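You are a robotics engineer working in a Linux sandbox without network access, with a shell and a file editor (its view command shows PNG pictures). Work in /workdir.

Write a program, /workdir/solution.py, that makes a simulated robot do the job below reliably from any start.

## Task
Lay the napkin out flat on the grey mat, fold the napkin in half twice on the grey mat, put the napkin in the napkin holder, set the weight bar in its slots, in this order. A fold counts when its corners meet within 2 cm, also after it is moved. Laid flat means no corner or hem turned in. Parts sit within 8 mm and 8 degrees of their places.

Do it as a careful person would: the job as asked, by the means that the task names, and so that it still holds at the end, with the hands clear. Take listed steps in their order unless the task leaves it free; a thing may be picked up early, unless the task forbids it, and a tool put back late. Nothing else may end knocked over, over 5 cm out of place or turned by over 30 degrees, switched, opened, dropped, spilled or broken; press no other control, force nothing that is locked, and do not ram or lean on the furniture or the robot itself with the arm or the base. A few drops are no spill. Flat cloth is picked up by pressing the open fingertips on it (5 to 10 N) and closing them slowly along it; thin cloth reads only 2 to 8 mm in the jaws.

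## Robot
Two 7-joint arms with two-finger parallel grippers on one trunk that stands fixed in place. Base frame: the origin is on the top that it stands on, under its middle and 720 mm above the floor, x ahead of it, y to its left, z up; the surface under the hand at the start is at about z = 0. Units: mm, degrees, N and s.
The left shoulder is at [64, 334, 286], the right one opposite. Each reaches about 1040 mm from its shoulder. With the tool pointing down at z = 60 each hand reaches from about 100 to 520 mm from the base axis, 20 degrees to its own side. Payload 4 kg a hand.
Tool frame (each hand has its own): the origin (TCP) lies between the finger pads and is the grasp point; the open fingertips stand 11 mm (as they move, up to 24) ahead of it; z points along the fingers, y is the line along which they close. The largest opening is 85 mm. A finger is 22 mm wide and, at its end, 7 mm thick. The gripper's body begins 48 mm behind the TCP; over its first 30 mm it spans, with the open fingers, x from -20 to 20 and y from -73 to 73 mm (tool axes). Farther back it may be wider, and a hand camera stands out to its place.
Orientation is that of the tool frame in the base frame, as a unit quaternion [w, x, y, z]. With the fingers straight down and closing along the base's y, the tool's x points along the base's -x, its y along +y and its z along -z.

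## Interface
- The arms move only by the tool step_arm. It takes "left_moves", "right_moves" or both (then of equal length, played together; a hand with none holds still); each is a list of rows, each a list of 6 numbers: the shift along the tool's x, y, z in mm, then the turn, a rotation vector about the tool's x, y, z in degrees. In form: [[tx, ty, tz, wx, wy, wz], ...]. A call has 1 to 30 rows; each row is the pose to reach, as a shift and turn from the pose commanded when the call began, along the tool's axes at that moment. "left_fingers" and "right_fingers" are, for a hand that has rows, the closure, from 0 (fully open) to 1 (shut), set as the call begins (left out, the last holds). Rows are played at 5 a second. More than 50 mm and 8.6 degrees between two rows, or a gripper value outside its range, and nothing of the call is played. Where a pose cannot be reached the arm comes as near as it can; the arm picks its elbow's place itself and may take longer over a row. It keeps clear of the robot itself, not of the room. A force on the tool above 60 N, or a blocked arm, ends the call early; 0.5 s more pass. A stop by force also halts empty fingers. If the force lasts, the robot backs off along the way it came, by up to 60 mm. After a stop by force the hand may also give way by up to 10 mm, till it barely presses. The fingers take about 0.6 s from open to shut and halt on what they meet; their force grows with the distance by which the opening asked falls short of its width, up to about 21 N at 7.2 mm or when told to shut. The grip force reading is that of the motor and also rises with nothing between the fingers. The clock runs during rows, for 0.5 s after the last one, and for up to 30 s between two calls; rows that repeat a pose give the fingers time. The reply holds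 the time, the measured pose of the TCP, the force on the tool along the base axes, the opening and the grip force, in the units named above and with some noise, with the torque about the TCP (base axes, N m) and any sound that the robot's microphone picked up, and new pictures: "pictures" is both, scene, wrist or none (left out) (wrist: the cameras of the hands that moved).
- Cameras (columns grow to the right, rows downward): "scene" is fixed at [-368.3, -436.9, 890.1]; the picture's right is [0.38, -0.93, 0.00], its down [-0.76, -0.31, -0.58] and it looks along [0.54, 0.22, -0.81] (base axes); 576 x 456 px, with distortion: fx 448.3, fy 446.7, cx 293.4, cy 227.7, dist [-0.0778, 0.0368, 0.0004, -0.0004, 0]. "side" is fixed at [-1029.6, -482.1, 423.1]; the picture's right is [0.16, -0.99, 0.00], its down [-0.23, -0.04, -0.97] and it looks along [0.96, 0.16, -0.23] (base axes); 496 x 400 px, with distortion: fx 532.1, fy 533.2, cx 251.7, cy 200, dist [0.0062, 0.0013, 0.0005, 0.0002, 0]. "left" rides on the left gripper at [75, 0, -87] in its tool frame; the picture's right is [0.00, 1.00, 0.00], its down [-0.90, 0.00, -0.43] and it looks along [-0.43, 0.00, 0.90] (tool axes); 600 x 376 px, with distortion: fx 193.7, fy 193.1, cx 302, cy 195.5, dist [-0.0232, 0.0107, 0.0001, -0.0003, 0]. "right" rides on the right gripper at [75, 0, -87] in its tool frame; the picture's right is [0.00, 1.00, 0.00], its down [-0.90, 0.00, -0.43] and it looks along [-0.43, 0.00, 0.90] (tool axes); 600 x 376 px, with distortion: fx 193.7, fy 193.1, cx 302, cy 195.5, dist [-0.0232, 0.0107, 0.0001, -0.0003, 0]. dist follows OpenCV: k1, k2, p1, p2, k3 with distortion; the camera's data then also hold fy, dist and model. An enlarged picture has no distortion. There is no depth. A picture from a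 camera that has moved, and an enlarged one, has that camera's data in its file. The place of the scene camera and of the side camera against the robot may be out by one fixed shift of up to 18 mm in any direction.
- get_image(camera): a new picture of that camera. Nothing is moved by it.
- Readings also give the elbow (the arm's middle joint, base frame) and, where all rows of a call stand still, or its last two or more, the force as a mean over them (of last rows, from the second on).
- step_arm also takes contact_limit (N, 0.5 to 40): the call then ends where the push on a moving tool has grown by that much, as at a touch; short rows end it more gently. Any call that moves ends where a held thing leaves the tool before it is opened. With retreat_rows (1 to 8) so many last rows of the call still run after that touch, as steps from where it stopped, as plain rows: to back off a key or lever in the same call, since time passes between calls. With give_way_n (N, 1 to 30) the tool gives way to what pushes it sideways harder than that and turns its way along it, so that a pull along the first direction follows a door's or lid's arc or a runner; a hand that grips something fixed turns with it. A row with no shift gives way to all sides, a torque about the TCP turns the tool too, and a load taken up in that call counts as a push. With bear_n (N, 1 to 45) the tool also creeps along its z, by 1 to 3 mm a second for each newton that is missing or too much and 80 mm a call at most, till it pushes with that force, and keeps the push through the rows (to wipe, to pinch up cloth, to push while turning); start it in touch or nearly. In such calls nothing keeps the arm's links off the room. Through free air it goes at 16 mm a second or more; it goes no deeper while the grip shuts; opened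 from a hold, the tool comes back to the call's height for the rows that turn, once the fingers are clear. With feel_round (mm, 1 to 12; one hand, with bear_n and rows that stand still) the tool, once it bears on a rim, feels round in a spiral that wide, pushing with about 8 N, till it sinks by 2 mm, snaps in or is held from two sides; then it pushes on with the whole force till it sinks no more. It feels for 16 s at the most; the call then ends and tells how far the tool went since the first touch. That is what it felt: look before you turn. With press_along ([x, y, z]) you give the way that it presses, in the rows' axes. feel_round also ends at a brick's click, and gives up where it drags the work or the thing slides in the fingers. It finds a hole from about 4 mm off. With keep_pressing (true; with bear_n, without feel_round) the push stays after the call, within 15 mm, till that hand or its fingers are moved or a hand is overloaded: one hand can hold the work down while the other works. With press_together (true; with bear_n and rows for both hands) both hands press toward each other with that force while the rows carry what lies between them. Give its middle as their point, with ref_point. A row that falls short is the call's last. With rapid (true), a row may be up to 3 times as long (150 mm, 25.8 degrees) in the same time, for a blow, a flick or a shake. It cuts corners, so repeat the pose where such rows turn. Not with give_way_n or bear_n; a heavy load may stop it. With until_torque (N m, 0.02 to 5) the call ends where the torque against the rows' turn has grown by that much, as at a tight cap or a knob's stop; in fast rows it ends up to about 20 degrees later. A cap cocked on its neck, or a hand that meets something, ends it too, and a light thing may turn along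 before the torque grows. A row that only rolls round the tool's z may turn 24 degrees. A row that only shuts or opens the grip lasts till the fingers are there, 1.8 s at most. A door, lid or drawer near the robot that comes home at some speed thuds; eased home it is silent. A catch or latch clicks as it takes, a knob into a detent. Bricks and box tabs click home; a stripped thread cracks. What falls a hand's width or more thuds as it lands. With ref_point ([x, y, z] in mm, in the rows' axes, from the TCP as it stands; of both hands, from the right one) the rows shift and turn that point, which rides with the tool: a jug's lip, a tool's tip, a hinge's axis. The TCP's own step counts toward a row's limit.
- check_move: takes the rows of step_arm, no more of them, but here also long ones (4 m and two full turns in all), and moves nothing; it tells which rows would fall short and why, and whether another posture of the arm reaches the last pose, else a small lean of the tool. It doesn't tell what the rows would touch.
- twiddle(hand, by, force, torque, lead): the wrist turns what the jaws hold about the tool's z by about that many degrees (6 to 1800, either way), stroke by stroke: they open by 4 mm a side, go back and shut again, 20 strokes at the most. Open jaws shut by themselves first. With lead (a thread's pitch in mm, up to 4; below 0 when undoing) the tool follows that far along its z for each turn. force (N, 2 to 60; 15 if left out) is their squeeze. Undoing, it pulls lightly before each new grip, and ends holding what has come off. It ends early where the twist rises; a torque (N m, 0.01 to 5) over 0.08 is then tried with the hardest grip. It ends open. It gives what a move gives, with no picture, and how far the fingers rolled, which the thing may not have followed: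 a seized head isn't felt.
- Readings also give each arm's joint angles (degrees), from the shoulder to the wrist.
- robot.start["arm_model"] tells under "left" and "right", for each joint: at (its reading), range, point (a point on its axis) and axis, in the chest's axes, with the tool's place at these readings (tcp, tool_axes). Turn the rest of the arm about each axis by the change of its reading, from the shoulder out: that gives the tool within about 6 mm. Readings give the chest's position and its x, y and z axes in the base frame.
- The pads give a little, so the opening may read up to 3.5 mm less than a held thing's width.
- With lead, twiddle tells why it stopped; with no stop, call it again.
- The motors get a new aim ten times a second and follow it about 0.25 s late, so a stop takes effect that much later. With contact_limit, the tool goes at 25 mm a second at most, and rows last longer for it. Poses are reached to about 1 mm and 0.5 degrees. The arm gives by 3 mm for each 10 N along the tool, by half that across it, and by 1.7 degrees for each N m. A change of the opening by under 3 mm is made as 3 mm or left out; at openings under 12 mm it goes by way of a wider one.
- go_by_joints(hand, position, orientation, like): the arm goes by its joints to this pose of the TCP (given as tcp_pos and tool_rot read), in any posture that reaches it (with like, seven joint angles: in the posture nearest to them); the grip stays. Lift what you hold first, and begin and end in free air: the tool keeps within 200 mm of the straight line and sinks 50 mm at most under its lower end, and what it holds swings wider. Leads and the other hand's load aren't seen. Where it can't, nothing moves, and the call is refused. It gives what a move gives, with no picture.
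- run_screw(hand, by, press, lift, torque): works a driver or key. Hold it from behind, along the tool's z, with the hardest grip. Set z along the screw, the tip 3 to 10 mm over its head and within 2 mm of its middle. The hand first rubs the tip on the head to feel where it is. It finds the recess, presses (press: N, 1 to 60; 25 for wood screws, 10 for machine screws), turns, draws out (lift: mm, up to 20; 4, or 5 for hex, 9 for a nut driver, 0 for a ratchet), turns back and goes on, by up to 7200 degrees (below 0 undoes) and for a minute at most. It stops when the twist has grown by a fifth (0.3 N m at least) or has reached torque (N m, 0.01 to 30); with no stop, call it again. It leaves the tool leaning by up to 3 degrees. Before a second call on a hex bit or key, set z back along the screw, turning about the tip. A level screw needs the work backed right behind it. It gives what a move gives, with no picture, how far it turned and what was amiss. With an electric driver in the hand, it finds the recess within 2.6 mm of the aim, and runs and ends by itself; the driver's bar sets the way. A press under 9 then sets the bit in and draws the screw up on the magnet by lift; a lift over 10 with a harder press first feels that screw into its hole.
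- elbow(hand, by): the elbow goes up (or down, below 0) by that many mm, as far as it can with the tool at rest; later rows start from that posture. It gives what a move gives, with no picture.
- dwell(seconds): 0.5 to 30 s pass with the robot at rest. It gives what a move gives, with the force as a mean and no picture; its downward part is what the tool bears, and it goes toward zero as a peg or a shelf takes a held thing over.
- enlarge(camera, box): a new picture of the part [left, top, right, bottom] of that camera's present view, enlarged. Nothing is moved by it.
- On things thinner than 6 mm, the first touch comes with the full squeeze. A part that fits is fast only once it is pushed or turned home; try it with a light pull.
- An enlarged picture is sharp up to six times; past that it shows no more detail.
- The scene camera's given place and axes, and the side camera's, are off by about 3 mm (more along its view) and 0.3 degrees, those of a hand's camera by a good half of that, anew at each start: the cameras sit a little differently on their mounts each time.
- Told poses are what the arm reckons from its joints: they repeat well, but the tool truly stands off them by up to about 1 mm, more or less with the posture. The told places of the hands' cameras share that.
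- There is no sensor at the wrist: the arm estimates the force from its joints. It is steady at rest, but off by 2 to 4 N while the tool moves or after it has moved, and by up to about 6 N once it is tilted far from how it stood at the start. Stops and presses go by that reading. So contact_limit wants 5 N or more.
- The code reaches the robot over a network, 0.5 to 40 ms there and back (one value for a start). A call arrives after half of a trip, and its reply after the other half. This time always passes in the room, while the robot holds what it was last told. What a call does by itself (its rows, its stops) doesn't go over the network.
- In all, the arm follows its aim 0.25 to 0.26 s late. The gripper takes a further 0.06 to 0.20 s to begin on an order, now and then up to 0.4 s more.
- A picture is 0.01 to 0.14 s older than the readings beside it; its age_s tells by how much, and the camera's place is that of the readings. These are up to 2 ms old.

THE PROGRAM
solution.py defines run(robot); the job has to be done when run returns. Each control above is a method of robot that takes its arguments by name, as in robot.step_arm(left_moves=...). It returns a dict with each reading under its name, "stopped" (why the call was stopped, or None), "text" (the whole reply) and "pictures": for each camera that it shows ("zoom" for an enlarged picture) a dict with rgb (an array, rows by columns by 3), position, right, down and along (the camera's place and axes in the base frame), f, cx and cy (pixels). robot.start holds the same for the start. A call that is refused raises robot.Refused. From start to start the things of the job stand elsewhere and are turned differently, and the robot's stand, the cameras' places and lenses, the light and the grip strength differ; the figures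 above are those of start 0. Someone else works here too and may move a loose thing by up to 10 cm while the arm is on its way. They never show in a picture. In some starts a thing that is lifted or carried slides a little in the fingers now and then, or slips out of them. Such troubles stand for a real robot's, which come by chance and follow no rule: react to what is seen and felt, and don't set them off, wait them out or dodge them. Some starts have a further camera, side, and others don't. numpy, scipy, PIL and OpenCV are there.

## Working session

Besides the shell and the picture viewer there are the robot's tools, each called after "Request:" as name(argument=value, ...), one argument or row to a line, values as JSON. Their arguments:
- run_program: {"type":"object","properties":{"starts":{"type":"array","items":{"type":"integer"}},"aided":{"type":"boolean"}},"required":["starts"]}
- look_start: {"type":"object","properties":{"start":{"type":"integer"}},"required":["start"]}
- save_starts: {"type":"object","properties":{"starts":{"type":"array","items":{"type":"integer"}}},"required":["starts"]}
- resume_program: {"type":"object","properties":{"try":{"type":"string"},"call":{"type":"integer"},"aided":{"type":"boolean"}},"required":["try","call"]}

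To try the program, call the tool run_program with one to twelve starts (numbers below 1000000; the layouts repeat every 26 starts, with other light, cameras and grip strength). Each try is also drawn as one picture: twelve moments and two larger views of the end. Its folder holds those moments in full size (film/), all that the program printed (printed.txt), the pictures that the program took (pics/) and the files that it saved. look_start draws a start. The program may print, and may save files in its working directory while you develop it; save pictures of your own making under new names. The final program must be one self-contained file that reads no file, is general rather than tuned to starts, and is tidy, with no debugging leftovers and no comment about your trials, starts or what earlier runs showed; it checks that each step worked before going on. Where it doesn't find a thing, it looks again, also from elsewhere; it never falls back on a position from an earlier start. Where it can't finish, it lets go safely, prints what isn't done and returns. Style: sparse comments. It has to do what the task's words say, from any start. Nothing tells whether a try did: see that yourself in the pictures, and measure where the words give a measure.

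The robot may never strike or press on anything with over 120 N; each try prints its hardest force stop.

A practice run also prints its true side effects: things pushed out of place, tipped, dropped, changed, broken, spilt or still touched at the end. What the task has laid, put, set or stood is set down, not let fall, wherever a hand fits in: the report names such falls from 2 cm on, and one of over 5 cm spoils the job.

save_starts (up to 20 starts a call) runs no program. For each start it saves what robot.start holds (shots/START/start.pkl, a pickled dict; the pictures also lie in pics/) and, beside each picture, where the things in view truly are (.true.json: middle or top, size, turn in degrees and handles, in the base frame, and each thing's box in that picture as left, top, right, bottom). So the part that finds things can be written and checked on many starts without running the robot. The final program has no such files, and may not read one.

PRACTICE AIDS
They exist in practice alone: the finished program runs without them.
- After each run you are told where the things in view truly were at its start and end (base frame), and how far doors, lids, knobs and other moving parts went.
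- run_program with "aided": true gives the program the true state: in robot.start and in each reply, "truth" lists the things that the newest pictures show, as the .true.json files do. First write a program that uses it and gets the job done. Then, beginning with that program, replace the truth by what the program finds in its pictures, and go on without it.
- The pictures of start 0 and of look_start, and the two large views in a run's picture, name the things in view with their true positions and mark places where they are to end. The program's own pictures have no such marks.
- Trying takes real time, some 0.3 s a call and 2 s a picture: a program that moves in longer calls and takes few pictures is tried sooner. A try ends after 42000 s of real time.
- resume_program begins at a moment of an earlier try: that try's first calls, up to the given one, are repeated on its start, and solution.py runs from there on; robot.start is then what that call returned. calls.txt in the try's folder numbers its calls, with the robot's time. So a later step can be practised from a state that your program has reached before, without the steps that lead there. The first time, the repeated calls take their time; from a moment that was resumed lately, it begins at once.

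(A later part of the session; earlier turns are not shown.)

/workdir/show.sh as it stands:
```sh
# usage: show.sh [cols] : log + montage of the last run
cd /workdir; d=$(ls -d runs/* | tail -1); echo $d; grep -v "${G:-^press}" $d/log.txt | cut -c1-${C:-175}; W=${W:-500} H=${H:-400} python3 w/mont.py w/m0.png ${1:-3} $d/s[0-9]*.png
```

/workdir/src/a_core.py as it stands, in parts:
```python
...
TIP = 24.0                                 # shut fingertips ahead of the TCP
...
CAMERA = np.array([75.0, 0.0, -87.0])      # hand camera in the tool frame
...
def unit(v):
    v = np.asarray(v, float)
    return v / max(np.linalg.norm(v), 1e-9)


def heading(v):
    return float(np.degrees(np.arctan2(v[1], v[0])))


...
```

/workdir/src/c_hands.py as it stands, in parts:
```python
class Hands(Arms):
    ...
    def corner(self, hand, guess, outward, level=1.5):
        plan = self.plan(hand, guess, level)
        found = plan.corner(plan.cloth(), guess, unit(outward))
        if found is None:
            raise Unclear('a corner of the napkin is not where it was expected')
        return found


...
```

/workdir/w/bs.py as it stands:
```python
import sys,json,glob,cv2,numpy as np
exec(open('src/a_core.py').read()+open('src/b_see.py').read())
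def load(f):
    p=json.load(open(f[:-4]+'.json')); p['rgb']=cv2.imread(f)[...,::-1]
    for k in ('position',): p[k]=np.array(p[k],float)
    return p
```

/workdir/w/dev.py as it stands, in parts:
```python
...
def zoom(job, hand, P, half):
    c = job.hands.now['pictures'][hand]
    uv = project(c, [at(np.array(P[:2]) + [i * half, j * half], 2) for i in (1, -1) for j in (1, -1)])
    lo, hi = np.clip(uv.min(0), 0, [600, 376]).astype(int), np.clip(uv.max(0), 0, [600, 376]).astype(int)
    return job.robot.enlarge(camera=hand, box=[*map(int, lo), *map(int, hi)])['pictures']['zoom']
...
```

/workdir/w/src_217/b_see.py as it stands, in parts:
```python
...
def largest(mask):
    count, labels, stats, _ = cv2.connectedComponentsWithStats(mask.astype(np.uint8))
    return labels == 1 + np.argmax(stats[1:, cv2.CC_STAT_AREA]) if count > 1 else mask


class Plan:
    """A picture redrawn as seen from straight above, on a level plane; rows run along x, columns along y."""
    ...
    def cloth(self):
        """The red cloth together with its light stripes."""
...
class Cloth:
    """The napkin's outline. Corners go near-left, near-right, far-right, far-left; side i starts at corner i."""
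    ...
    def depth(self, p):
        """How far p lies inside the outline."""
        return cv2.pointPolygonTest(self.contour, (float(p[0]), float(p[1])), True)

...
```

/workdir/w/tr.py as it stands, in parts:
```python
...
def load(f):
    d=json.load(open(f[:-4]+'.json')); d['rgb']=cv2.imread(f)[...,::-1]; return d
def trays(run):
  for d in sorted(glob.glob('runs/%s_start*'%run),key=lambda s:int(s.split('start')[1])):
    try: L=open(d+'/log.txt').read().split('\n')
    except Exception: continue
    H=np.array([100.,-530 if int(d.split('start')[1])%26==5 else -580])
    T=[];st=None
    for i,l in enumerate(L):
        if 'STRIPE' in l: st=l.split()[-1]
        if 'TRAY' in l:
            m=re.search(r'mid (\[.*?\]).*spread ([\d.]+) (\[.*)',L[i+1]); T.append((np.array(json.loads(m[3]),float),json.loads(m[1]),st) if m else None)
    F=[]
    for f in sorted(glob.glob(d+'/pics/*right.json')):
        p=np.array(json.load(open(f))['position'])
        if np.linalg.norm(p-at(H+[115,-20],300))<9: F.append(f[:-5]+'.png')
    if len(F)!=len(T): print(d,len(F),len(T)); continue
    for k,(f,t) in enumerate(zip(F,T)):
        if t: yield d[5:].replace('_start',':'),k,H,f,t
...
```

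Request:
run_program(
  starts=[205,206,207,208,209,210,211,212,213,214,215,216],
)

```text
start 205: the program ran to its end; ended at 417 s after 205 calls; force stops 0; side effects: none; picture: runs/219_start205/film.png
truly, at the start (base frame, mm): napkin middle [185.0, -159.0, 10.0], its own corners [[74.0, 9.0, 1.0], [41.0, -262.0, 1.0], [164.0, -279.0, 13.0], [278.0, -26.0, 2.0]], 54% lying open; grey mat top [182.0, -180.0, 0.0], turned -90.0 degrees; napkin holder top [100.0, -580.0, 4.0], turned -90.0 degrees; weight bar middle [272.0, -549.0, 17.0], turned -89.0 degrees
truly, at the end (base frame, mm): napkin middle [95.0, -583.0, 8.0], its own corners [[185.0, -669.0, 5.0], [173.0, -675.0, 10.0], [182.0, -677.0, 11.0], [184.0, -683.0, 5.0]], 26% lying open; grey mat top [182.0, -180.0, 0.0], turned -90.0 degrees; napkin holder top [100.0, -580.0, 4.0], turned -90.0 degrees; weight bar middle [101.0, -581.0, 35.0], turned -90.0 degrees; napkin holder middle [100.0, -580.0, 21.0], turned -90.0 degrees

start 206: the program ran to its end; ended at 474 s after 233 calls; force stops 0; side effects: none; picture: runs/219_start206/film.png
truly, at the start (base frame, mm): napkin middle [266.0, -130.0, 12.0], its own corners [[101.0, -7.0, 1.0], [161.0, -273.0, 1.0], [314.0, -282.0, 11.0], [296.0, -13.0, 34.0]], 52% lying open; grey mat top [182.0, -180.0, 0.0], turned -90.0 degrees; napkin holder top [100.0, -580.0, 4.0], turned -90.0 degrees; weight bar middle [294.0, -608.0, 17.0], turned -114.0 degrees; napkin holder middle [100.0, -580.0, 21.0], turned -90.0 degrees
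truly, at the end (base frame, mm): napkin middle [97.0, -579.0, 9.0], its own corners [[187.0, -666.0, 5.0], [182.0, -664.0, 10.0], [191.0, -667.0, 10.0], [188.0, -673.0, 5.0]], 25% lying open; grey mat top [182.0, -180.0, 0.0], turned -90.0 degrees; napkin holder top [100.0, -580.0, 4.0], turned -90.0 degrees; weight bar middle [100.0, -582.0, 35.0], turned -90.0 degrees; napkin holder middle [100.0, -580.0, 21.0], turned -90.0 degrees

start 207: the program ran to its end; ended at 406 s after 200 calls; force stops 0; side effects: none; picture: runs/219_start207/film.png
truly, at the start (base frame, mm): napkin middle [247.0, -68.0, 10.0], its own corners [[165.0, 106.0, 1.0], [92.0, -159.0, 2.0], [211.0, -177.0, 2.0], [344.0, 56.0, 4.0]], 53% lying open; grey mat top [182.0, -180.0, 0.0], turned -90.0 degrees; napkin holder top [100.0, -580.0, 4.0], turned -90.0 degrees; weight bar middle [290.0, -459.0, 17.0], turned -103.0 degrees; napkin holder middle [100.0, -580.0, 21.0], turned -90.0 degrees
truly, at the end (base frame, mm): napkin middle [104.0, -574.0, 8.0], its own corners [[195.0, -654.0, 5.0], [193.0, -658.0, 8.0], [195.0, -668.0, 8.0], [196.0, -662.0, 5.0]], 27% lying open; grey mat top [182.0, -180.0, 0.0], turned -90.0 degrees; napkin holder top [100.0, -580.0, 4.0], turned -90.0 degrees; weight bar middle [101.0, -581.0, 35.0], turned -90.0 degrees; napkin holder middle [100.0, -580.0, 21.0], turned -90.0 degrees

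start 208: the program ran to its end; ended at 360 s after 179 calls; force stops 0; side effects: none; picture: runs/219_start208/film.png
truly, at the start (base frame, mm): napkin middle [184.0, -89.0, 10.0], its own corners [[99.0, 96.0, 8.0], [20.0, -163.0, 1.0], [156.0, -241.0, 4.0], [326.0, 29.0, 2.0]], 57% lying open; grey mat top [182.0, -180.0, 0.0], turned -90.0 degrees; napkin holder top [100.0, -580.0, 4.0], turned -90.0 degrees; weight bar middle [299.0, -519.0, 17.0], turned -112.0 degrees; napkin holder middle [100.0, -580.0, 21.0], turned -90.0 degrees
truly, at the end (base frame, mm): napkin middle [100.0, -577.0, 8.0], its own corners [[188.0, -668.0, 5.0], [179.0, -665.0, 10.0], [189.0, -668.0, 10.0], [191.0, -674.0, 5.0]], 27% lying open; grey mat top [182.0, -180.0, 0.0], turned -90.0 degrees; napkin holder top [100.0, -580.0, 4.0], turned -90.0 degrees; weight bar middle [101.0, -579.0, 35.0], turned -90.0 degrees; napkin holder middle [100.0, -580.0, 21.0], turned -90.0 degrees

start 209: the program ran to its end; ended at 349 s after 166 calls; force stops 0; side effects: none; picture: runs/219_start209/film.png
truly, at the start (base frame, mm): napkin middle [239.0, -159.0, 11.0], its own corners [[129.0, 10.0, 8.0], [87.0, -256.0, 1.0], [210.0, -273.0, 13.0], [341.0, -21.0, 1.0]], 53% lying open; grey mat top [182.0, -180.0, 0.0], turned -90.0 degrees; napkin holder top [100.0, -580.0, 4.0], turned -90.0 degrees; weight bar middle [267.0, -630.0, 17.0], turned 90.0 degrees; napkin holder middle [100.0, -580.0, 21.0], turned -90.0 degrees
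truly, at the end (base frame, mm): napkin middle [99.0, -580.0, 8.0], its own corners [[192.0, -670.0, 5.0], [181.0, -664.0, 11.0], [191.0, -666.0, 12.0], [193.0, -676.0, 5.0]], 26% lying open; grey mat top [182.0, -180.0, 0.0], turned -90.0 degrees; napkin holder top [100.0, -580.0, 4.0], turned -90.0 degrees; weight bar middle [100.0, -581.0, 35.0], turned 90.0 degrees; napkin holder middle [100.0, -580.0, 21.0], turned -90.0 degrees

start 210: the program ran to its end; ended at 396 s after 185 calls; force stops 0; side effects: none; picture: runs/219_start210/film.png
truly, at the start (base frame, mm): napkin middle [209.0, -63.0, 10.0], its own corners [[65.0, 79.0, 1.0], [72.0, -196.0, 1.0], [211.0, -198.0, 12.0], [352.0, 112.0, 24.0]], 56% lying open; grey mat top [182.0, -180.0, 0.0], turned -90.0 degrees; napkin holder top [100.0, -580.0, 4.0], turned -90.0 degrees; weight bar middle [273.0, -563.0, 17.0], turned -83.0 degrees; napkin holder middle [100.0, -580.0, 21.0], turned -90.0 degrees
truly, at the end (base frame, mm): napkin middle [98.0, -578.0, 9.0], its own corners [[191.0, -670.0, 5.0], [186.0, -668.0, 15.0], [198.0, -640.0, 10.0], [193.0, -666.0, 5.0]], 25% lying open; grey mat top [182.0, -180.0, 0.0], turned -90.0 degrees; napkin holder top [100.0, -580.0, 4.0], turned -90.0 degrees; weight bar middle [100.0, -579.0, 35.0], turned -90.0 degrees; napkin holder middle [100.0, -580.0, 21.0], turned -90.0 degrees

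start 211: the program ran to its end; ended at 352 s after 178 calls; force stops 0; side effects: none; picture: runs/219_start211/film.png
truly, at the start (base frame, mm): napkin middle [221.0, -142.0, 11.0], its own corners [[81.0, -4.0, 1.0], [103.0, -277.0, 1.0], [221.0, -274.0, 2.0], [278.0, 8.0, 2.0]], 53% lying open; grey mat top [182.0, -180.0, 0.0], turned -90.0 degrees; napkin holder top [100.0, -580.0, 4.0], turned -90.0 degrees; weight bar middle [293.0, -529.0, 17.0], turned -82.0 degrees; napkin holder middle [100.0, -580.0, 21.0], turned -90.0 degrees
truly, at the end (base frame, mm): napkin middle [103.0, -578.0, 9.0], its own corners [[190.0, -663.0, 5.0], [185.0, -666.0, 11.0], [198.0, -665.0, 10.0], [195.0, -669.0, 5.0]], 25% lying open; grey mat top [182.0, -180.0, 0.0], turned -90.0 degrees; napkin holder top [100.0, -580.0, 4.0], turned -90.0 degrees; weight bar middle [101.0, -580.0, 35.0], turned -90.0 degrees; napkin holder middle [100.0, -580.0, 21.0], turned -90.0 degrees

start 212: the program ran to its end; ended at 406 s after 203 calls; force stops 0; side effects: none; picture: runs/219_start212/film.png
truly, at the start (base frame, mm): napkin middle [215.0, -120.0, 10.0], its own corners [[74.0, 35.0, 1.0], [73.0, -244.0, 1.0], [212.0, -250.0, 13.0], [299.0, 17.0, 2.0]], 57% lying open; grey mat top [182.0, -180.0, 0.0], turned -90.0 degrees; napkin holder top [100.0, -580.0, 4.0], turned -90.0 degrees; weight bar middle [283.0, -641.0, 17.0], turned 79.0 degrees; napkin holder middle [100.0, -580.0, 21.0], turned -90.0 degrees
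truly, at the end (base frame, mm): napkin middle [100.0, -579.0, 8.0], its own corners [[190.0, -666.0, 5.0], [185.0, -664.0, 11.0], [191.0, -669.0, 11.0], [193.0, -673.0, 5.0]], 26% lying open; grey mat top [182.0, -180.0, 0.0], turned -90.0 degrees; napkin holder top [100.0, -580.0, 4.0], turned -90.0 degrees; weight bar middle [100.0, -582.0, 35.0], turned 90.0 degrees; napkin holder middle [100.0, -580.0, 21.0], turned -90.0 degrees

start 213: the program ran to its end; ended at 337 s after 164 calls; force stops 0; side effects: none; picture: runs/219_start213/film.png
truly, at the start (base frame, mm): napkin middle [235.0, -65.0, 12.0], its own corners [[85.0, 71.0, 14.0], [97.0, -201.0, 1.0], [256.0, -192.0, 2.0], [367.0, 108.0, 3.0]], 56% lying open; grey mat top [182.0, -130.0, 0.0], turned -90.0 degrees; napkin holder top [100.0, -530.0, 4.0], turned -90.0 degrees; weight bar middle [296.0, -474.0, 17.0], turned -77.0 degrees
truly, at the end (base frame, mm): napkin middle [94.0, -528.0, 8.0], its own corners [[189.0, -614.0, 5.0], [180.0, -608.0, 11.0], [190.0, -611.0, 11.0], [192.0, -617.0, 5.0]], 26% lying open; grey mat top [182.0, -130.0, 0.0], turned -90.0 degrees; napkin holder top [100.0, -530.0, 4.0], turned -90.0 degrees; weight bar middle [101.0, -531.0, 35.0], turned -90.0 degrees; napkin holder middle [100.0, -530.0, 21.0], turned -90.0 degrees

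start 214: the program ran to its end; ended at 438 s after 217 calls; force stops 0; side effects: none; picture: runs/219_start214/film.png
truly, at the start (base frame, mm): napkin middle [223.0, -140.0, 10.0], its own corners [[77.0, 4.0, 1.0], [87.0, -268.0, 1.0], [228.0, -286.0, 1.0], [293.0, 24.0, 1.0]], 55% lying open; grey mat top [182.0, -180.0, 0.0], turned -90.0 degrees; napkin holder top [100.0, -580.0, 4.0], turned -90.0 degrees; weight bar middle [298.0, -495.0, 17.0], turned -94.0 degrees
truly, at the end (base frame, mm): napkin middle [104.0, -577.0, 8.0], its own corners [[196.0, -666.0, 5.0], [187.0, -663.0, 13.0], [198.0, -662.0, 13.0], [200.0, -670.0, 5.0]], 26% lying open; grey mat top [182.0, -180.0, 0.0], turned -90.0 degrees; napkin holder top [100.0, -580.0, 4.0], turned -90.0 degrees; weight bar middle [100.0, -581.0, 35.0], turned 90.0 degrees; napkin holder middle [100.0, -580.0, 21.0], turned -90.0 degrees

start 215: the program ran to its end; ended at 389 s after 189 calls; force stops 0; side effects: none; picture: runs/219_start215/film.png
truly, at the start (base frame, mm): napkin middle [267.0, -108.0, 11.0], its own corners [[80.0, -24.0, 1.0], [197.0, -272.0, 1.0], [341.0, -230.0, 4.0], [317.0, 104.0, 4.0]], 58% lying open; grey mat top [182.0, -180.0, 0.0], turned -90.0 degrees; napkin holder top [100.0, -580.0, 4.0], turned -90.0 degrees; weight bar middle [271.0, -450.0, 17.0], turned -79.0 degrees; napkin holder middle [100.0, -580.0, 21.0], turned -90.0 degrees
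truly, at the end (base frame, mm): napkin middle [102.0, -580.0, 8.0], its own corners [[192.0, -672.0, 5.0], [184.0, -667.0, 10.0], [187.0, -670.0, 10.0], [191.0, -677.0, 5.0]], 26% lying open; grey mat top [182.0, -180.0, 0.0], turned -90.0 degrees; napkin holder top [100.0, -580.0, 4.0], turned -90.0 degrees; weight bar middle [100.0, -581.0, 35.0], turned -90.0 degrees; napkin holder middle [100.0, -580.0, 21.0], turned -90.0 degrees

start 216: the program ran to its end; ended at 352 s after 169 calls; force stops 0; side effects: none; picture: runs/219_start216/film.png
truly, at the start (base frame, mm): napkin middle [208.0, -118.0, 11.0], its own corners [[108.0, 52.0, 1.0], [57.0, -217.0, 1.0], [187.0, -249.0, 6.0], [298.0, 14.0, 1.0]], 52% lying open; grey mat top [182.0, -180.0, 0.0], turned -90.0 degrees; napkin holder top [100.0, -580.0, 4.0], turned -90.0 degrees; weight bar middle [275.0, -477.0, 17.0], turned -91.0 degrees; napkin holder middle [100.0, -580.0, 21.0], turned -90.0 degrees
truly, at the end (base frame, mm): napkin middle [105.0, -573.0, 9.0], its own corners [[192.0, -660.0, 5.0], [190.0, -658.0, 10.0], [206.0, -657.0, 10.0], [206.0, -657.0, 5.0]], 25% lying open; grey mat top [182.0, -180.0, 0.0], turned -90.0 degrees; napkin holder top [100.0, -580.0, 4.0], turned -90.0 degrees; weight bar middle [100.0, -581.0, 35.0], turned -90.0 degrees; napkin holder middle [100.0, -580.0, 21.0], turned -90.0 degrees
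```

```bash
cd /workdir && cp solution.py w/final_219.py && rm -rf w/src_219 && cp -r src w/src_219; ls runs/219_start210/pics/*.png | sed 's|.*/||' | tr '\n' ' '; cat w/mont.py; cat w/sv.py
```

```text
000_left.png 000_right.png 000_scene.png 000_side.png 006_zoom.png 007_right.png 008_right.png 012_right.png 023_zoom.png 024_left.png 024_right.png 036_zoom.png 037_left.png 037_right.png 055_zoom.png 056_left.png 056_right.png 067_zoom.png 068_left.png 068_right.png 079_zoom.png 080_left.png 080_right.png 090_left.png 090_right.png 091_left.png 091_right.png 103_left.png 103_right.png 107_zoom.png 110_left.png 110_right.png 129_right.png 134_left.png 134_right.png 143_zoom.png 144_right.png 145_right.png 148_right.png 161_right.png 167_right.png 168_right.png 176_right.png 179_right.png 181_right.png 182_right.png 183_right.png 186_right.png 194_right.png 195_right.png 197_right.png 198_right.png 201_right.png 209_right.png 210_right.png 211_right.png 213_right.png 216_right.png 222_right.png import sys, cv2, numpy as np, os
out, cols, files = sys.argv[1], int(sys.argv[2]), sys.argv[3:]
W = int(os.environ.get('W', 600)); H = int(os.environ.get('H', 400))
ims = []
for f in files:
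    im = cv2.imread(f); s = min(W / im.shape[1], H / im.shape[0])
    im = cv2.resize(im, None, fx=s, fy=s, interpolation=cv2.INTER_AREA if s < 1 else cv2.INTER_CUBIC)
    c = np.zeros((H, W, 3), np.uint8); c[:im.shape[0], :im.shape[1]] = im[:H, :W]
    lab = os.path.basename(f)[:-4]
    if os.environ.get('D'): lab = f.split('/')[1] + ' ' + lab
    cv2.putText(c, lab, (4, 14), 0, 0.5, (0, 0, 0), 3); cv2.putText(c, lab, (4, 14), 0, 0.5, (0, 255, 255), 1)
    ims.append(c)
while len(ims) % cols: ims.append(ims[0] * 0)
cv2.imwrite(out, np.vstack([np.hstack(ims[i:i + cols]) for i in range(0, len(ims), cols)]))
exec(open('w/bs.py').read())
d=sys.argv[1]; a,b=int(sys.argv[2]),int(sys.argv[3]); cols=int(sys.argv[4])
num=lambda f:int(f.split('/')[-1].split('_')[0])
fs=sorted(glob.glob('runs/%s/pics/*zoom.png'%d),key=num)[a:b]; tiles=[]
for f in fs:
    p=load(f); P=Plan(p,(-40,-440),(720,240),2.0); c=Cloth(P,largest(P.cloth()))
    im=np.clip(P.rgb,0,255).astype(np.uint8)[::-1,::-1,::-1].copy(); W=1280//cols
    im=cv2.resize(im,(W,int(W*380/340)),interpolation=cv2.INTER_AREA)
    cv2.putText(im,'%d %s%s%s %.2f'%(num(f),'F'*bool(c.flat()),'S'*bool(c.strip()),'e'*bool(c.even),c.area/SIDE**2),(3,14),0,0.5,(255,0,0),1); tiles.append(im)
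while len(tiles)%cols: tiles.append(tiles[0]*0)
cv2.imwrite(sys.argv[5],np.vstack([np.hstack(tiles[i:i+cols]) for i in range(0,len(tiles),cols)]))
```

View /workdir/runs/219_start210/film.png

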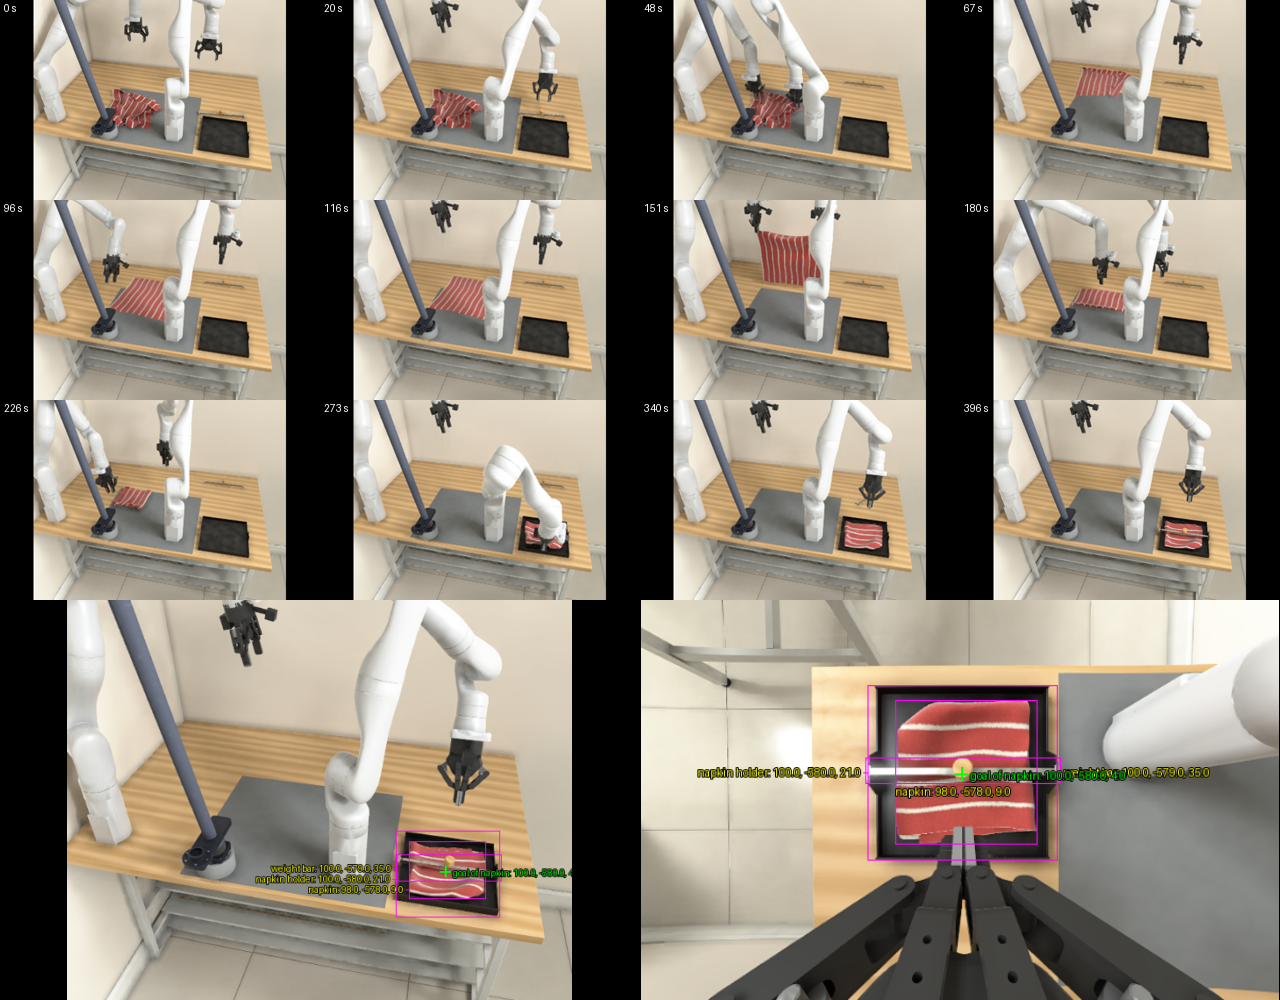

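```bash
cd /workdir && cat > w/cl.py <<'EOF'
# close plan views of the open corner through a run:  cl.py out.png RUN_startN ...
exec(open('w/tr.py').read().split("def trays")[0])
def tipof(pic):
    r,dn,al=(np.array(pic[k]) for k in('right','down','along'))
    R=np.array([-0.9031*dn-0.4295*al,r,-0.4295*dn+0.9031*al]).T
    return np.array(pic['position'])-R@CAMERA+TIP*R[:,2],R
def tile(f,c,h,z,S=250):
    P=Plan(load(f),np.array(c)-h,np.array(c)+h,z,2*h/S); im=np.clip(P.rgb,0,255).astype(np.uint8)[::-1,::-1,::-1][:S,:S].copy()
    cv2.putText(im,f.split('/')[1][-3:]+' '+f.split('/')[-1][:-4],(3,14),0,0.5,(255,0,0),1); return im
def raw(f,box,S=250):
    im=cv2.resize(cv2.imread(f)[box[1]:box[3],box[0]:box[2]],(S,S),interpolation=cv2.INTER_CUBIC)
    cv2.putText(im,f.split('/')[1][-3:]+' '+f.split('/')[-1][:-4],(3,14),0,0.5,(255,0,0),1); return im
def sheet(T,cols,out='w/m0.png'):
    while len(T)%cols: T.append(T[0]*0)
    cv2.imwrite(out,np.vstack([np.hstack(T[i:i+cols]) for i in range(0,len(T),cols)]))
EOF
python3 - <<'EOF'
exec(open('w/cl.py').read())
d='runs/219_start210/pics/'
T=[tile(d+'103_right.png',(370,-270),70,3,320),tile(d+'103_left.png',(370,50),70,3,320),tile(d+'107_zoom.png',(300,-110),220,3,320),raw(d+'129_right.png',(130,20,470,360),320),raw(d+'134_right.png',(130,20,470,360),320),raw(d+'134_left.png',(130,20,470,360),320),tile(d+'143_zoom.png',(310,-20),130,6,320),tile(d+'148_right.png',(310,-20),130,6,320),raw(d+'161_right.png',(130,20,470,360),320),raw(d+'167_right.png',(130,20,470,360),320),tile(d+'168_right.png',(100,-580),130,8,320),tile(d+'176_right.png',(100,-580),130,8,320)]
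sheet(T,4)
EOF
```

```text
(no output)
```

View /workdir/w/m0.png

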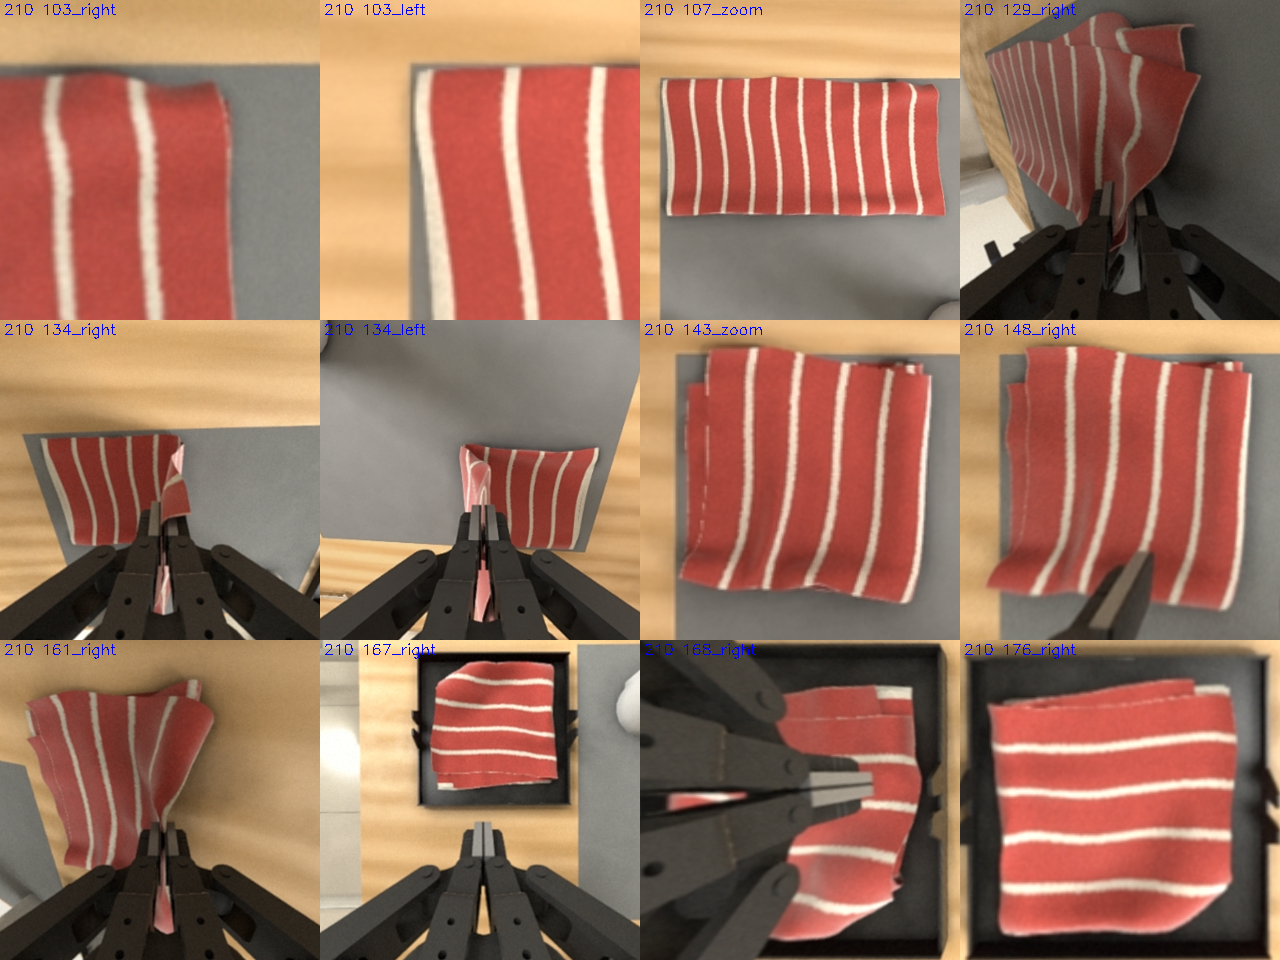

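```bash
cd /workdir && python3 - <<'EOF'
exec(open('w/cl.py').read())
d='runs/219_start210/pics/'
T=[tile(d+'079_zoom.png',(230,-110),230,2,320),tile(d+'090_right.png',(380,-280),70,3,320),tile(d+'091_right.png',(380,-280),70,3,320),tile(d+'091_left.png',(380,50),70,3,320),raw(d+'103_right.png',(270,80,430,240),320),raw(d+'110_right.png',(130,20,470,360),320),raw(d+'110_left.png',(130,20,470,360),320),tile(d+'107_zoom.png',(370,-270),70,3,320)]
sheet(T,4)
for f in('090','091'):
  for h,s in(('right',-1),('left',1)):
    p=load(d+f+'_%s.png'%h); g=np.array([395,-111+s*189.]); P=Plan(p,g-110,g+110,5.0,0.75,fingers=True); print(f,h,tipof(p)[0].round(),P.corner(P.cloth(),g,unit([1,s])))
EOF
```

```text
090 right [ 277. -291.  110.] (array([ 392.87758831, -301.74794261]), array([0.13072562, 0.9914186 ]), array([-0.99934095,  0.03630043]))
090 left [277.  71. 110.] (array([406.49999897,  72.52042922]), array([-0.99915504,  0.04109983]), array([ 4.37113883e-08, -1.00000000e+00]))
091 right [ 315. -286.   63.] (array([ 393.72576653, -301.79159854]), array([0.07899766, 0.99687481]), array([-0.99926937,  0.03822012]))
091 left [329.  76.  62.] (array([405.74999881,  71.79890921]), array([-0.99620587,  0.08702772]), array([ 4.37113883e-08, -1.00000000e+00]))
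```

View /workdir/w/m0.png

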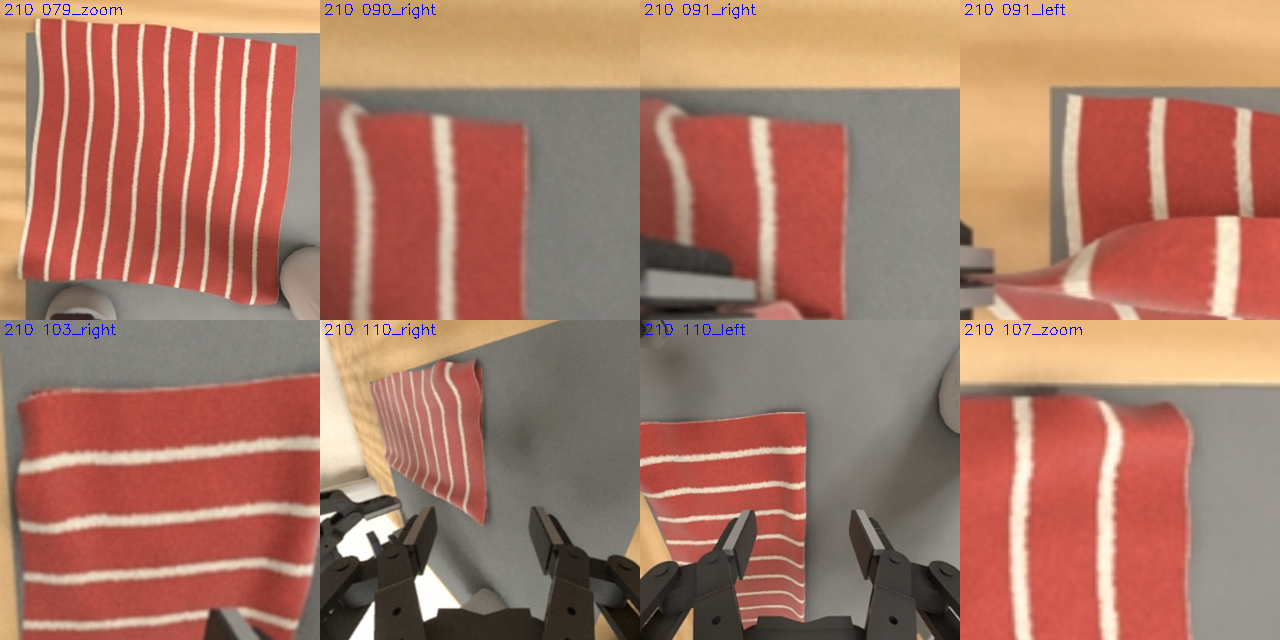

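```bash
cd /workdir && cat > w/f1.py <<'EOF'
exec(open('w/cl.py').read())
num=lambda f:int(f.split('/')[-1].split('_')[0])
def stages(d):
    """last fold-1 landing picture, check picture, strip survey, ready picture, trace picture, packet survey"""
    R=sorted(glob.glob(d+'/pics/*right.png'),key=num); Z=sorted(glob.glob(d+'/pics/*zoom.png'),key=num); S={}
    J={f:json.load(open(f[:-4]+'.json')) for f in R+Z}
    Z=[f for f in Z if abs(J[f]['position'][2]-520)<8]
    for f in R:
        t,M=tipof(J[f]); yaw=heading(-M[:,0]); lean=np.degrees(np.arccos(-M[2,2]))
        if abs(t[2]-62)<4 and lean<3 and abs(yaw-90)<3 and 290<t[0]<345: S={'land':f}
        elif 'land' in S and 'check' not in S and abs(t[2]-110)<4 and lean<3 and abs(yaw-90)<3: S['check']=f
        elif 'check' in S and 'ready' not in S and abs(lean-47)<3 and t[2]>45: S['ready']=f
        elif 'ready' in S and 'trace' not in S and abs(lean-47)<3 and abs(t[2]-14)<3: S['trace']=f
        elif 'trace' in S and 'hover' not in S and abs(t[2]-110)<4 and lean<3 and abs(abs(yaw)-180)<15: S['hover']=f
    if 'hover' not in S: return None
    S['strip']=[f for f in Z if num(f)>num(S['check'])][0]; S['packet']=[f for f in Z if num(f)>num(S['trace'])][0]
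    return S
def survey(f):
    P=Plan(load(f),(-40,-440),(720,240),2.0); return P,Cloth(P,largest(P.cloth()))
if __name__=='__main__':
  T=[]
  for run in sys.argv[1:]:
    for d in sorted(glob.glob('runs/%s_start*'%run)):
        S=stages(d)
        if not S: print(d,'-'); continue
        g=np.array([395,-300.]); P=Plan(load(S['land']),g-110,g+110,5.0,0.75,fingers=True); lo=P.corner(P.cloth(),g,unit([1,-1]))
        if lo is None: print(d,'nolo'); continue
        lo=lo[0]; P,c=survey(S['strip']); P2,k=survey(S['packet'])
        print(d[5:],'lower %.0f'%(lo[0]-c.square[1][0]),'sides',c.sides.round().astype(int).tolist(),'up',(c.square[2]-lo).round().astype(int).tolist(),'dep %.0f'%c.depth(c.square[2]),'| packet',k.sides.round().astype(int).tolist(),k.lengths.round().astype(int).tolist())
        T.append(raw(S['ready'],(240,45,330,115),140))
  sheet(T,9)
EOF
python3 w/f1.py 216 217 219
```

```text
runs/216_start177 -
runs/216_start182 -
runs/216_start183 -
runs/216_start184 -
runs/216_start185 -
runs/216_start186 -
runs/216_start187 -
runs/216_start188 -
runs/216_start189 -
runs/216_start190 -
runs/216_start191 -
runs/216_start192 -
runs/217_start193 -
runs/217_start194 -
runs/217_start195 -
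runs/217_start196 -
runs/217_start197 -
runs/217_start198 -
runs/217_start199 -
runs/217_start200 -
runs/217_start201 -
runs/217_start202 -
runs/217_start203 -
runs/217_start204 -
runs/219_start205 -
runs/219_start206 -
runs/219_start207 -
runs/219_start208 -
runs/219_start209 -
runs/219_start210 -
runs/219_start211 -
runs/219_start212 -
runs/219_start213 -
runs/219_start214 -
runs/219_start215 -
runs/219_start216 -/workdir/w/f1.py:9: RuntimeWarning: invalid value encountered in arccos
  t,M=tipof(J[f]); yaw=heading(-M[:,0]); lean=np.degrees(np.arccos(-M[2,2]))
Traceback (most recent call last):
  File "/workdir/w/f1.py", line 31, in <module>
    sheet(T,9)
    ~~~~~^^^^^
  File "<string>", line 15, in sheet
ValueError: need at least one array to concatenate
```

View /workdir/w/m0.png

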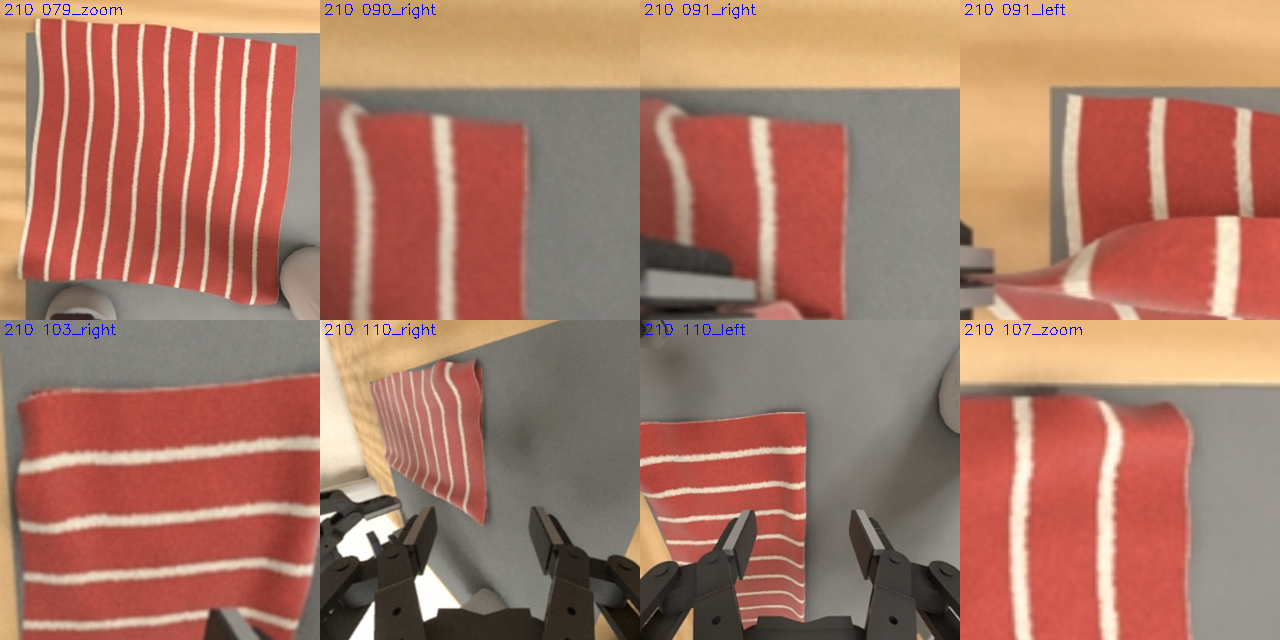

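```bash
cd /workdir && sed -i 's/np.arccos(-M\[2,2\])/np.arccos(min(1,-M[2,2]))/' w/f1.py && python3 - <<'EOF'
exec(open('w/cl.py').read())
for f in ('091','103','110','129','148'):
    t,M=tipof(load('runs/219_start210/pics/%s_right.png'%f)); print(f,t.round(),round(heading(-M[:,0])),np.degrees(np.arccos(min(1,-M[2,2]))).round())
EOF
```

```text
091 [ 315. -286.   63.] 90 0.0
103 [ 379. -235.  111.] 90 0.0
110 [ 294. -360.   59.] 179 47.0
129 [ 288. -277.   13.] 179 45.0
148 [ 303. -106.  112.] 175 0.0
```

```bash
cd /workdir && sed -i 's/abs(lean-47)<3/abs(lean-47)<5/g' w/f1.py && python3 w/f1.py 216 217 219
```

```text
216_start177 lower 172 sides [379, 179, 384, 185] up [8, 0] dep -7 | packet [184, 201, 182, 187] [186, 191, 185, 175]
216_start182 lower 172 sides [375, 181, 380, 183] up [8, 6] dep -7 | packet [165, 202, 190, 190] [167, 193, 183, 182]
216_start183 lower 177 sides [380, 180, 382, 175] up [2, 1] dep -5 | packet [182, 206, 184, 185] [184, 195, 180, 178]
216_start184 lower 174 sides [388, 178, 381, 187] up [3, -3] dep -5 | packet [177, 201, 189, 187] [174, 191, 185, 182]
216_start185 lower 172 sides [384, 183, 382, 183] up [10, 3] dep -5 | packet [190, 203, 190, 187] [190, 197, 188, 176]
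216_start186 lower 176 sides [377, 183, 380, 182] up [7, 1] dep -7 | packet [178, 198, 184, 183] [181, 189, 183, 176]
216_start187 lower 169 sides [382, 182, 383, 185] up [13, -1] dep -6 | packet [187, 205, 190, 183] [189, 194, 189, 176]
216_start188 lower 172 sides [382, 177, 383, 183] up [5, 1] dep -4 | packet [190, 202, 185, 183] [188, 197, 185, 176]
216_start189 lower 172 sides [380, 183, 380, 184] up [10, 0] dep -8 | packet [191, 205, 189, 184] [191, 195, 183, 176]
216_start190 lower 170 sides [381, 178, 382, 189] up [7, 3] dep -5 | packet [185, 197, 183, 189] [184, 187, 183, 175]
216_start191 lower 181 sides [381, 183, 385, 186] up [2, 0] dep -6 | packet [187, 204, 183, 188] [184, 196, 185, 181]
runs/216_start192 -
217_start193 lower 167 sides [380, 175, 381, 185] up [7, 2] dep -5 | packet [183, 204, 183, 182] [183, 195, 173, 174]
217_start194 lower 175 sides [382, 180, 381, 184] up [5, 3] dep -5 | packet [189, 201, 189, 188] [187, 197, 185, 176]
217_start195 lower 171 sides [381, 179, 383, 184] up [8, 3] dep -7 | packet [189, 205, 185, 185] [187, 198, 184, 176]
217_start196 lower 175 sides [382, 180, 382, 190] up [5, 0] dep -7 | packet [181, 202, 182, 190] [181, 193, 180, 181]
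217_start197 lower 178 sides [380, 183, 379, 180] up [5, 4] dep -5 | packet [173, 204, 191, 190] [169, 197, 186, 177]
217_start198 lower 172 sides [380, 182, 386, 185] up [9, 0] dep -8 | packet [169, 201, 192, 187] [169, 194, 188, 182]
217_start199 lower 175 sides [377, 179, 376, 185] up [4, 7] dep -4 | packet [179, 202, 186, 181] [178, 194, 183, 173]
217_start200 lower 174 sides [384, 181, 384, 184] up [7, 2] dep -6 | packet [184, 207, 187, 184] [182, 198, 179, 176]
217_start201 lower 177 sides [383, 183, 382, 185] up [6, -2] dep -4 | packet [171, 205, 187, 197] [171, 197, 180, 188]
217_start202 lower 177 sides [380, 185, 381, 184] up [8, 4] dep -7 | packet [184, 200, 184, 188] [183, 194, 182, 180]
217_start203 lower 177 sides [388, 183, 386, 187] up [5, -4] dep -8 | packet [188, 203, 187, 194] [183, 197, 185, 172]
217_start204 lower 175 sides [378, 180, 381, 184] up [5, 3] dep -4 | packet [182, 201, 182, 187] [181, 194, 183, 180]
runs/219_start205 -
219_start206 lower 176 sides [385, 183, 383, 189] up [7, -1] dep -7 | packet [181, 203, 191, 187] [183, 196, 188, 176]
219_start207 lower 173 sides [381, 182, 385, 186] up [9, 2] dep -5 | packet [190, 204, 182, 176] [185, 195, 178, 167]
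219_start208 lower 169 sides [381, 180, 381, 183] up [10, 0] dep -6 | packet [184, 202, 191, 184] [185, 194, 185, 176]
219_start209 lower 174 sides [383, 180, 383, 189] up [6, 1] dep -6 | packet [184, 202, 183, 189] [184, 193, 183, 184]
219_start210 lower 173 sides [386, 177, 381, 189] up [4, 2] dep -1 | packet [188, 196, 177, 195] [187, 182, 180, 186]
219_start211 lower 174 sides [383, 184, 385, 188] up [10, -2] dep -8 | packet [187, 205, 191, 184] [189, 194, 188, 177]
runs/219_start212 -
219_start213 lower 174 sides [383, 181, 384, 189] up [6, -1] dep -7 | packet [190, 200, 192, 187] [190, 191, 186, 179]
219_start214 lower 176 sides [382, 181, 383, 186] up [4, -2] dep -6 | packet [191, 199, 184, 188] [191, 189, 179, 179]
219_start215 lower 173 sides [379, 181, 382, 189] up [8, 3] dep -8 | packet [189, 202, 176, 186] [190, 191, 185, 175]
219_start216 lower 176 sides [383, 181, 385, 188] up [4, 0] dep -7 | packet [188, 204, 190, 193] [187, 194, 177, 175]
```

View /workdir/w/m0.png

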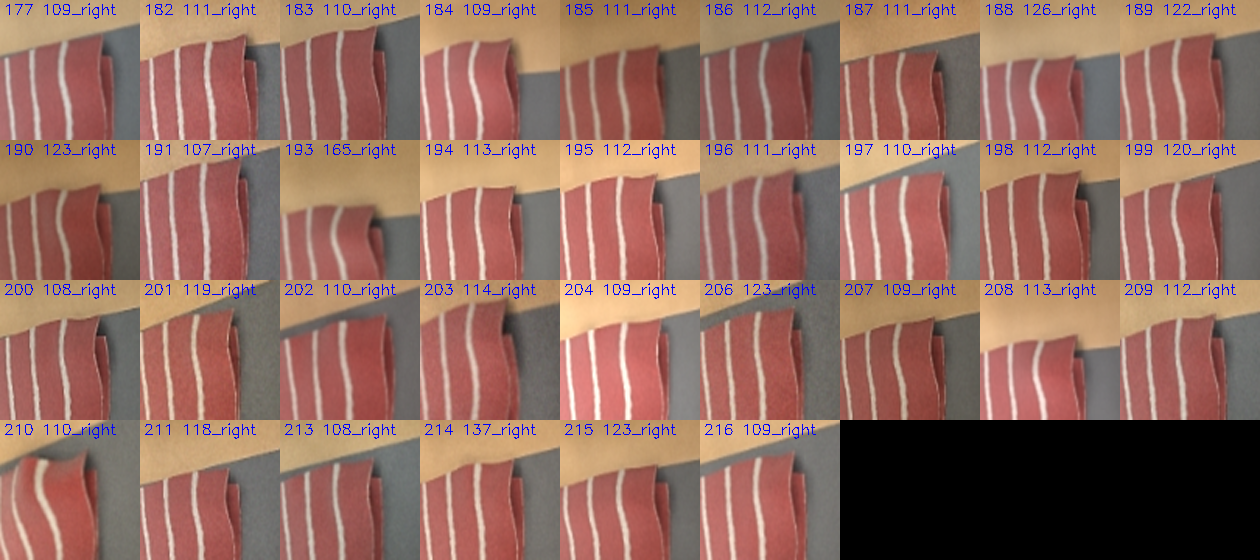

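```bash
cd /workdir && python3 - <<'EOF'
import sys; sys.argv=['x']
exec(open('w/f1.py').read().split("if __name__")[0])
T=[]
for run in (216,217,219):
    for d in sorted(glob.glob('runs/%s_start*'%run)):
        S=stages(d)
        if S: print(d[-3:],num(S['trace'])-num(S['ready']),end='; '); T.append(raw(S['trace'],(250,15,430,155),140))
sheet(T,9)
EOF
echo; sed -n 88,112p runs/219_start210/calls.txt | tr '\n' ';'; echo; sed -n 90,112p runs/219_start209/calls.txt | tr '\n' ';'
```

```text
177 20; 182 20; 183 20; 184 20; 185 20; 186 21; 187 20; 188 22; 189 20; 190 21; 191 21; 193 19; 194 20; 195 20; 196 20; 197 19; 198 20; 199 20; 200 19; 201 19; 202 20; 203 19; 204 19; 206 19; 207 19; 208 19; 209 19; 210 19; 211 19; 213 19; 214 19; 215 21; 216 19; 
88 185.7 s step_arm;89 186.6 s step_arm;90 187.8 s step_arm;91 189.3 s step_arm;92 190.4 s step_arm;93 191.7 s step_arm;94 192.8 s step_arm;95 193.9 s step_arm;96 195.1 s step_arm;97 196.2 s step_arm;98 199.5 s step_arm;99 201.7 s step_arm;100 203.1 s step_arm;101 204.4 s step_arm;102 206.6 s step_arm;103 207.8 s step_arm;104 209.9 s step_arm;105 211.9 s step_arm;106 214.6 s step_arm;107 216.2 s step_arm;108 220.2 s step_arm;109 221.5 s step_arm;110 224.5 s step_arm;111 226.4 s step_arm;112 227.9 s step_arm;
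90 182.3 s step_arm;91 183.4 s step_arm;92 185.8 s step_arm;93 186.9 s step_arm;94 188.1 s step_arm;95 189.2 s step_arm;96 190.1 s step_arm;97 191.3 s step_arm;98 192.5 s step_arm;99 195.9 s step_arm;100 198.8 s step_arm;101 200.1 s step_arm;102 201.5 s step_arm;103 203.7 s step_arm;104 204.9 s step_arm;105 206.9 s step_arm;106 208.1 s step_arm;107 210.7 s step_arm;108 211.6 s step_arm;109 215.8 s step_arm;110 217.1 s step_arm;111 219.6 s step_arm;112 222.2 s step_arm;
```

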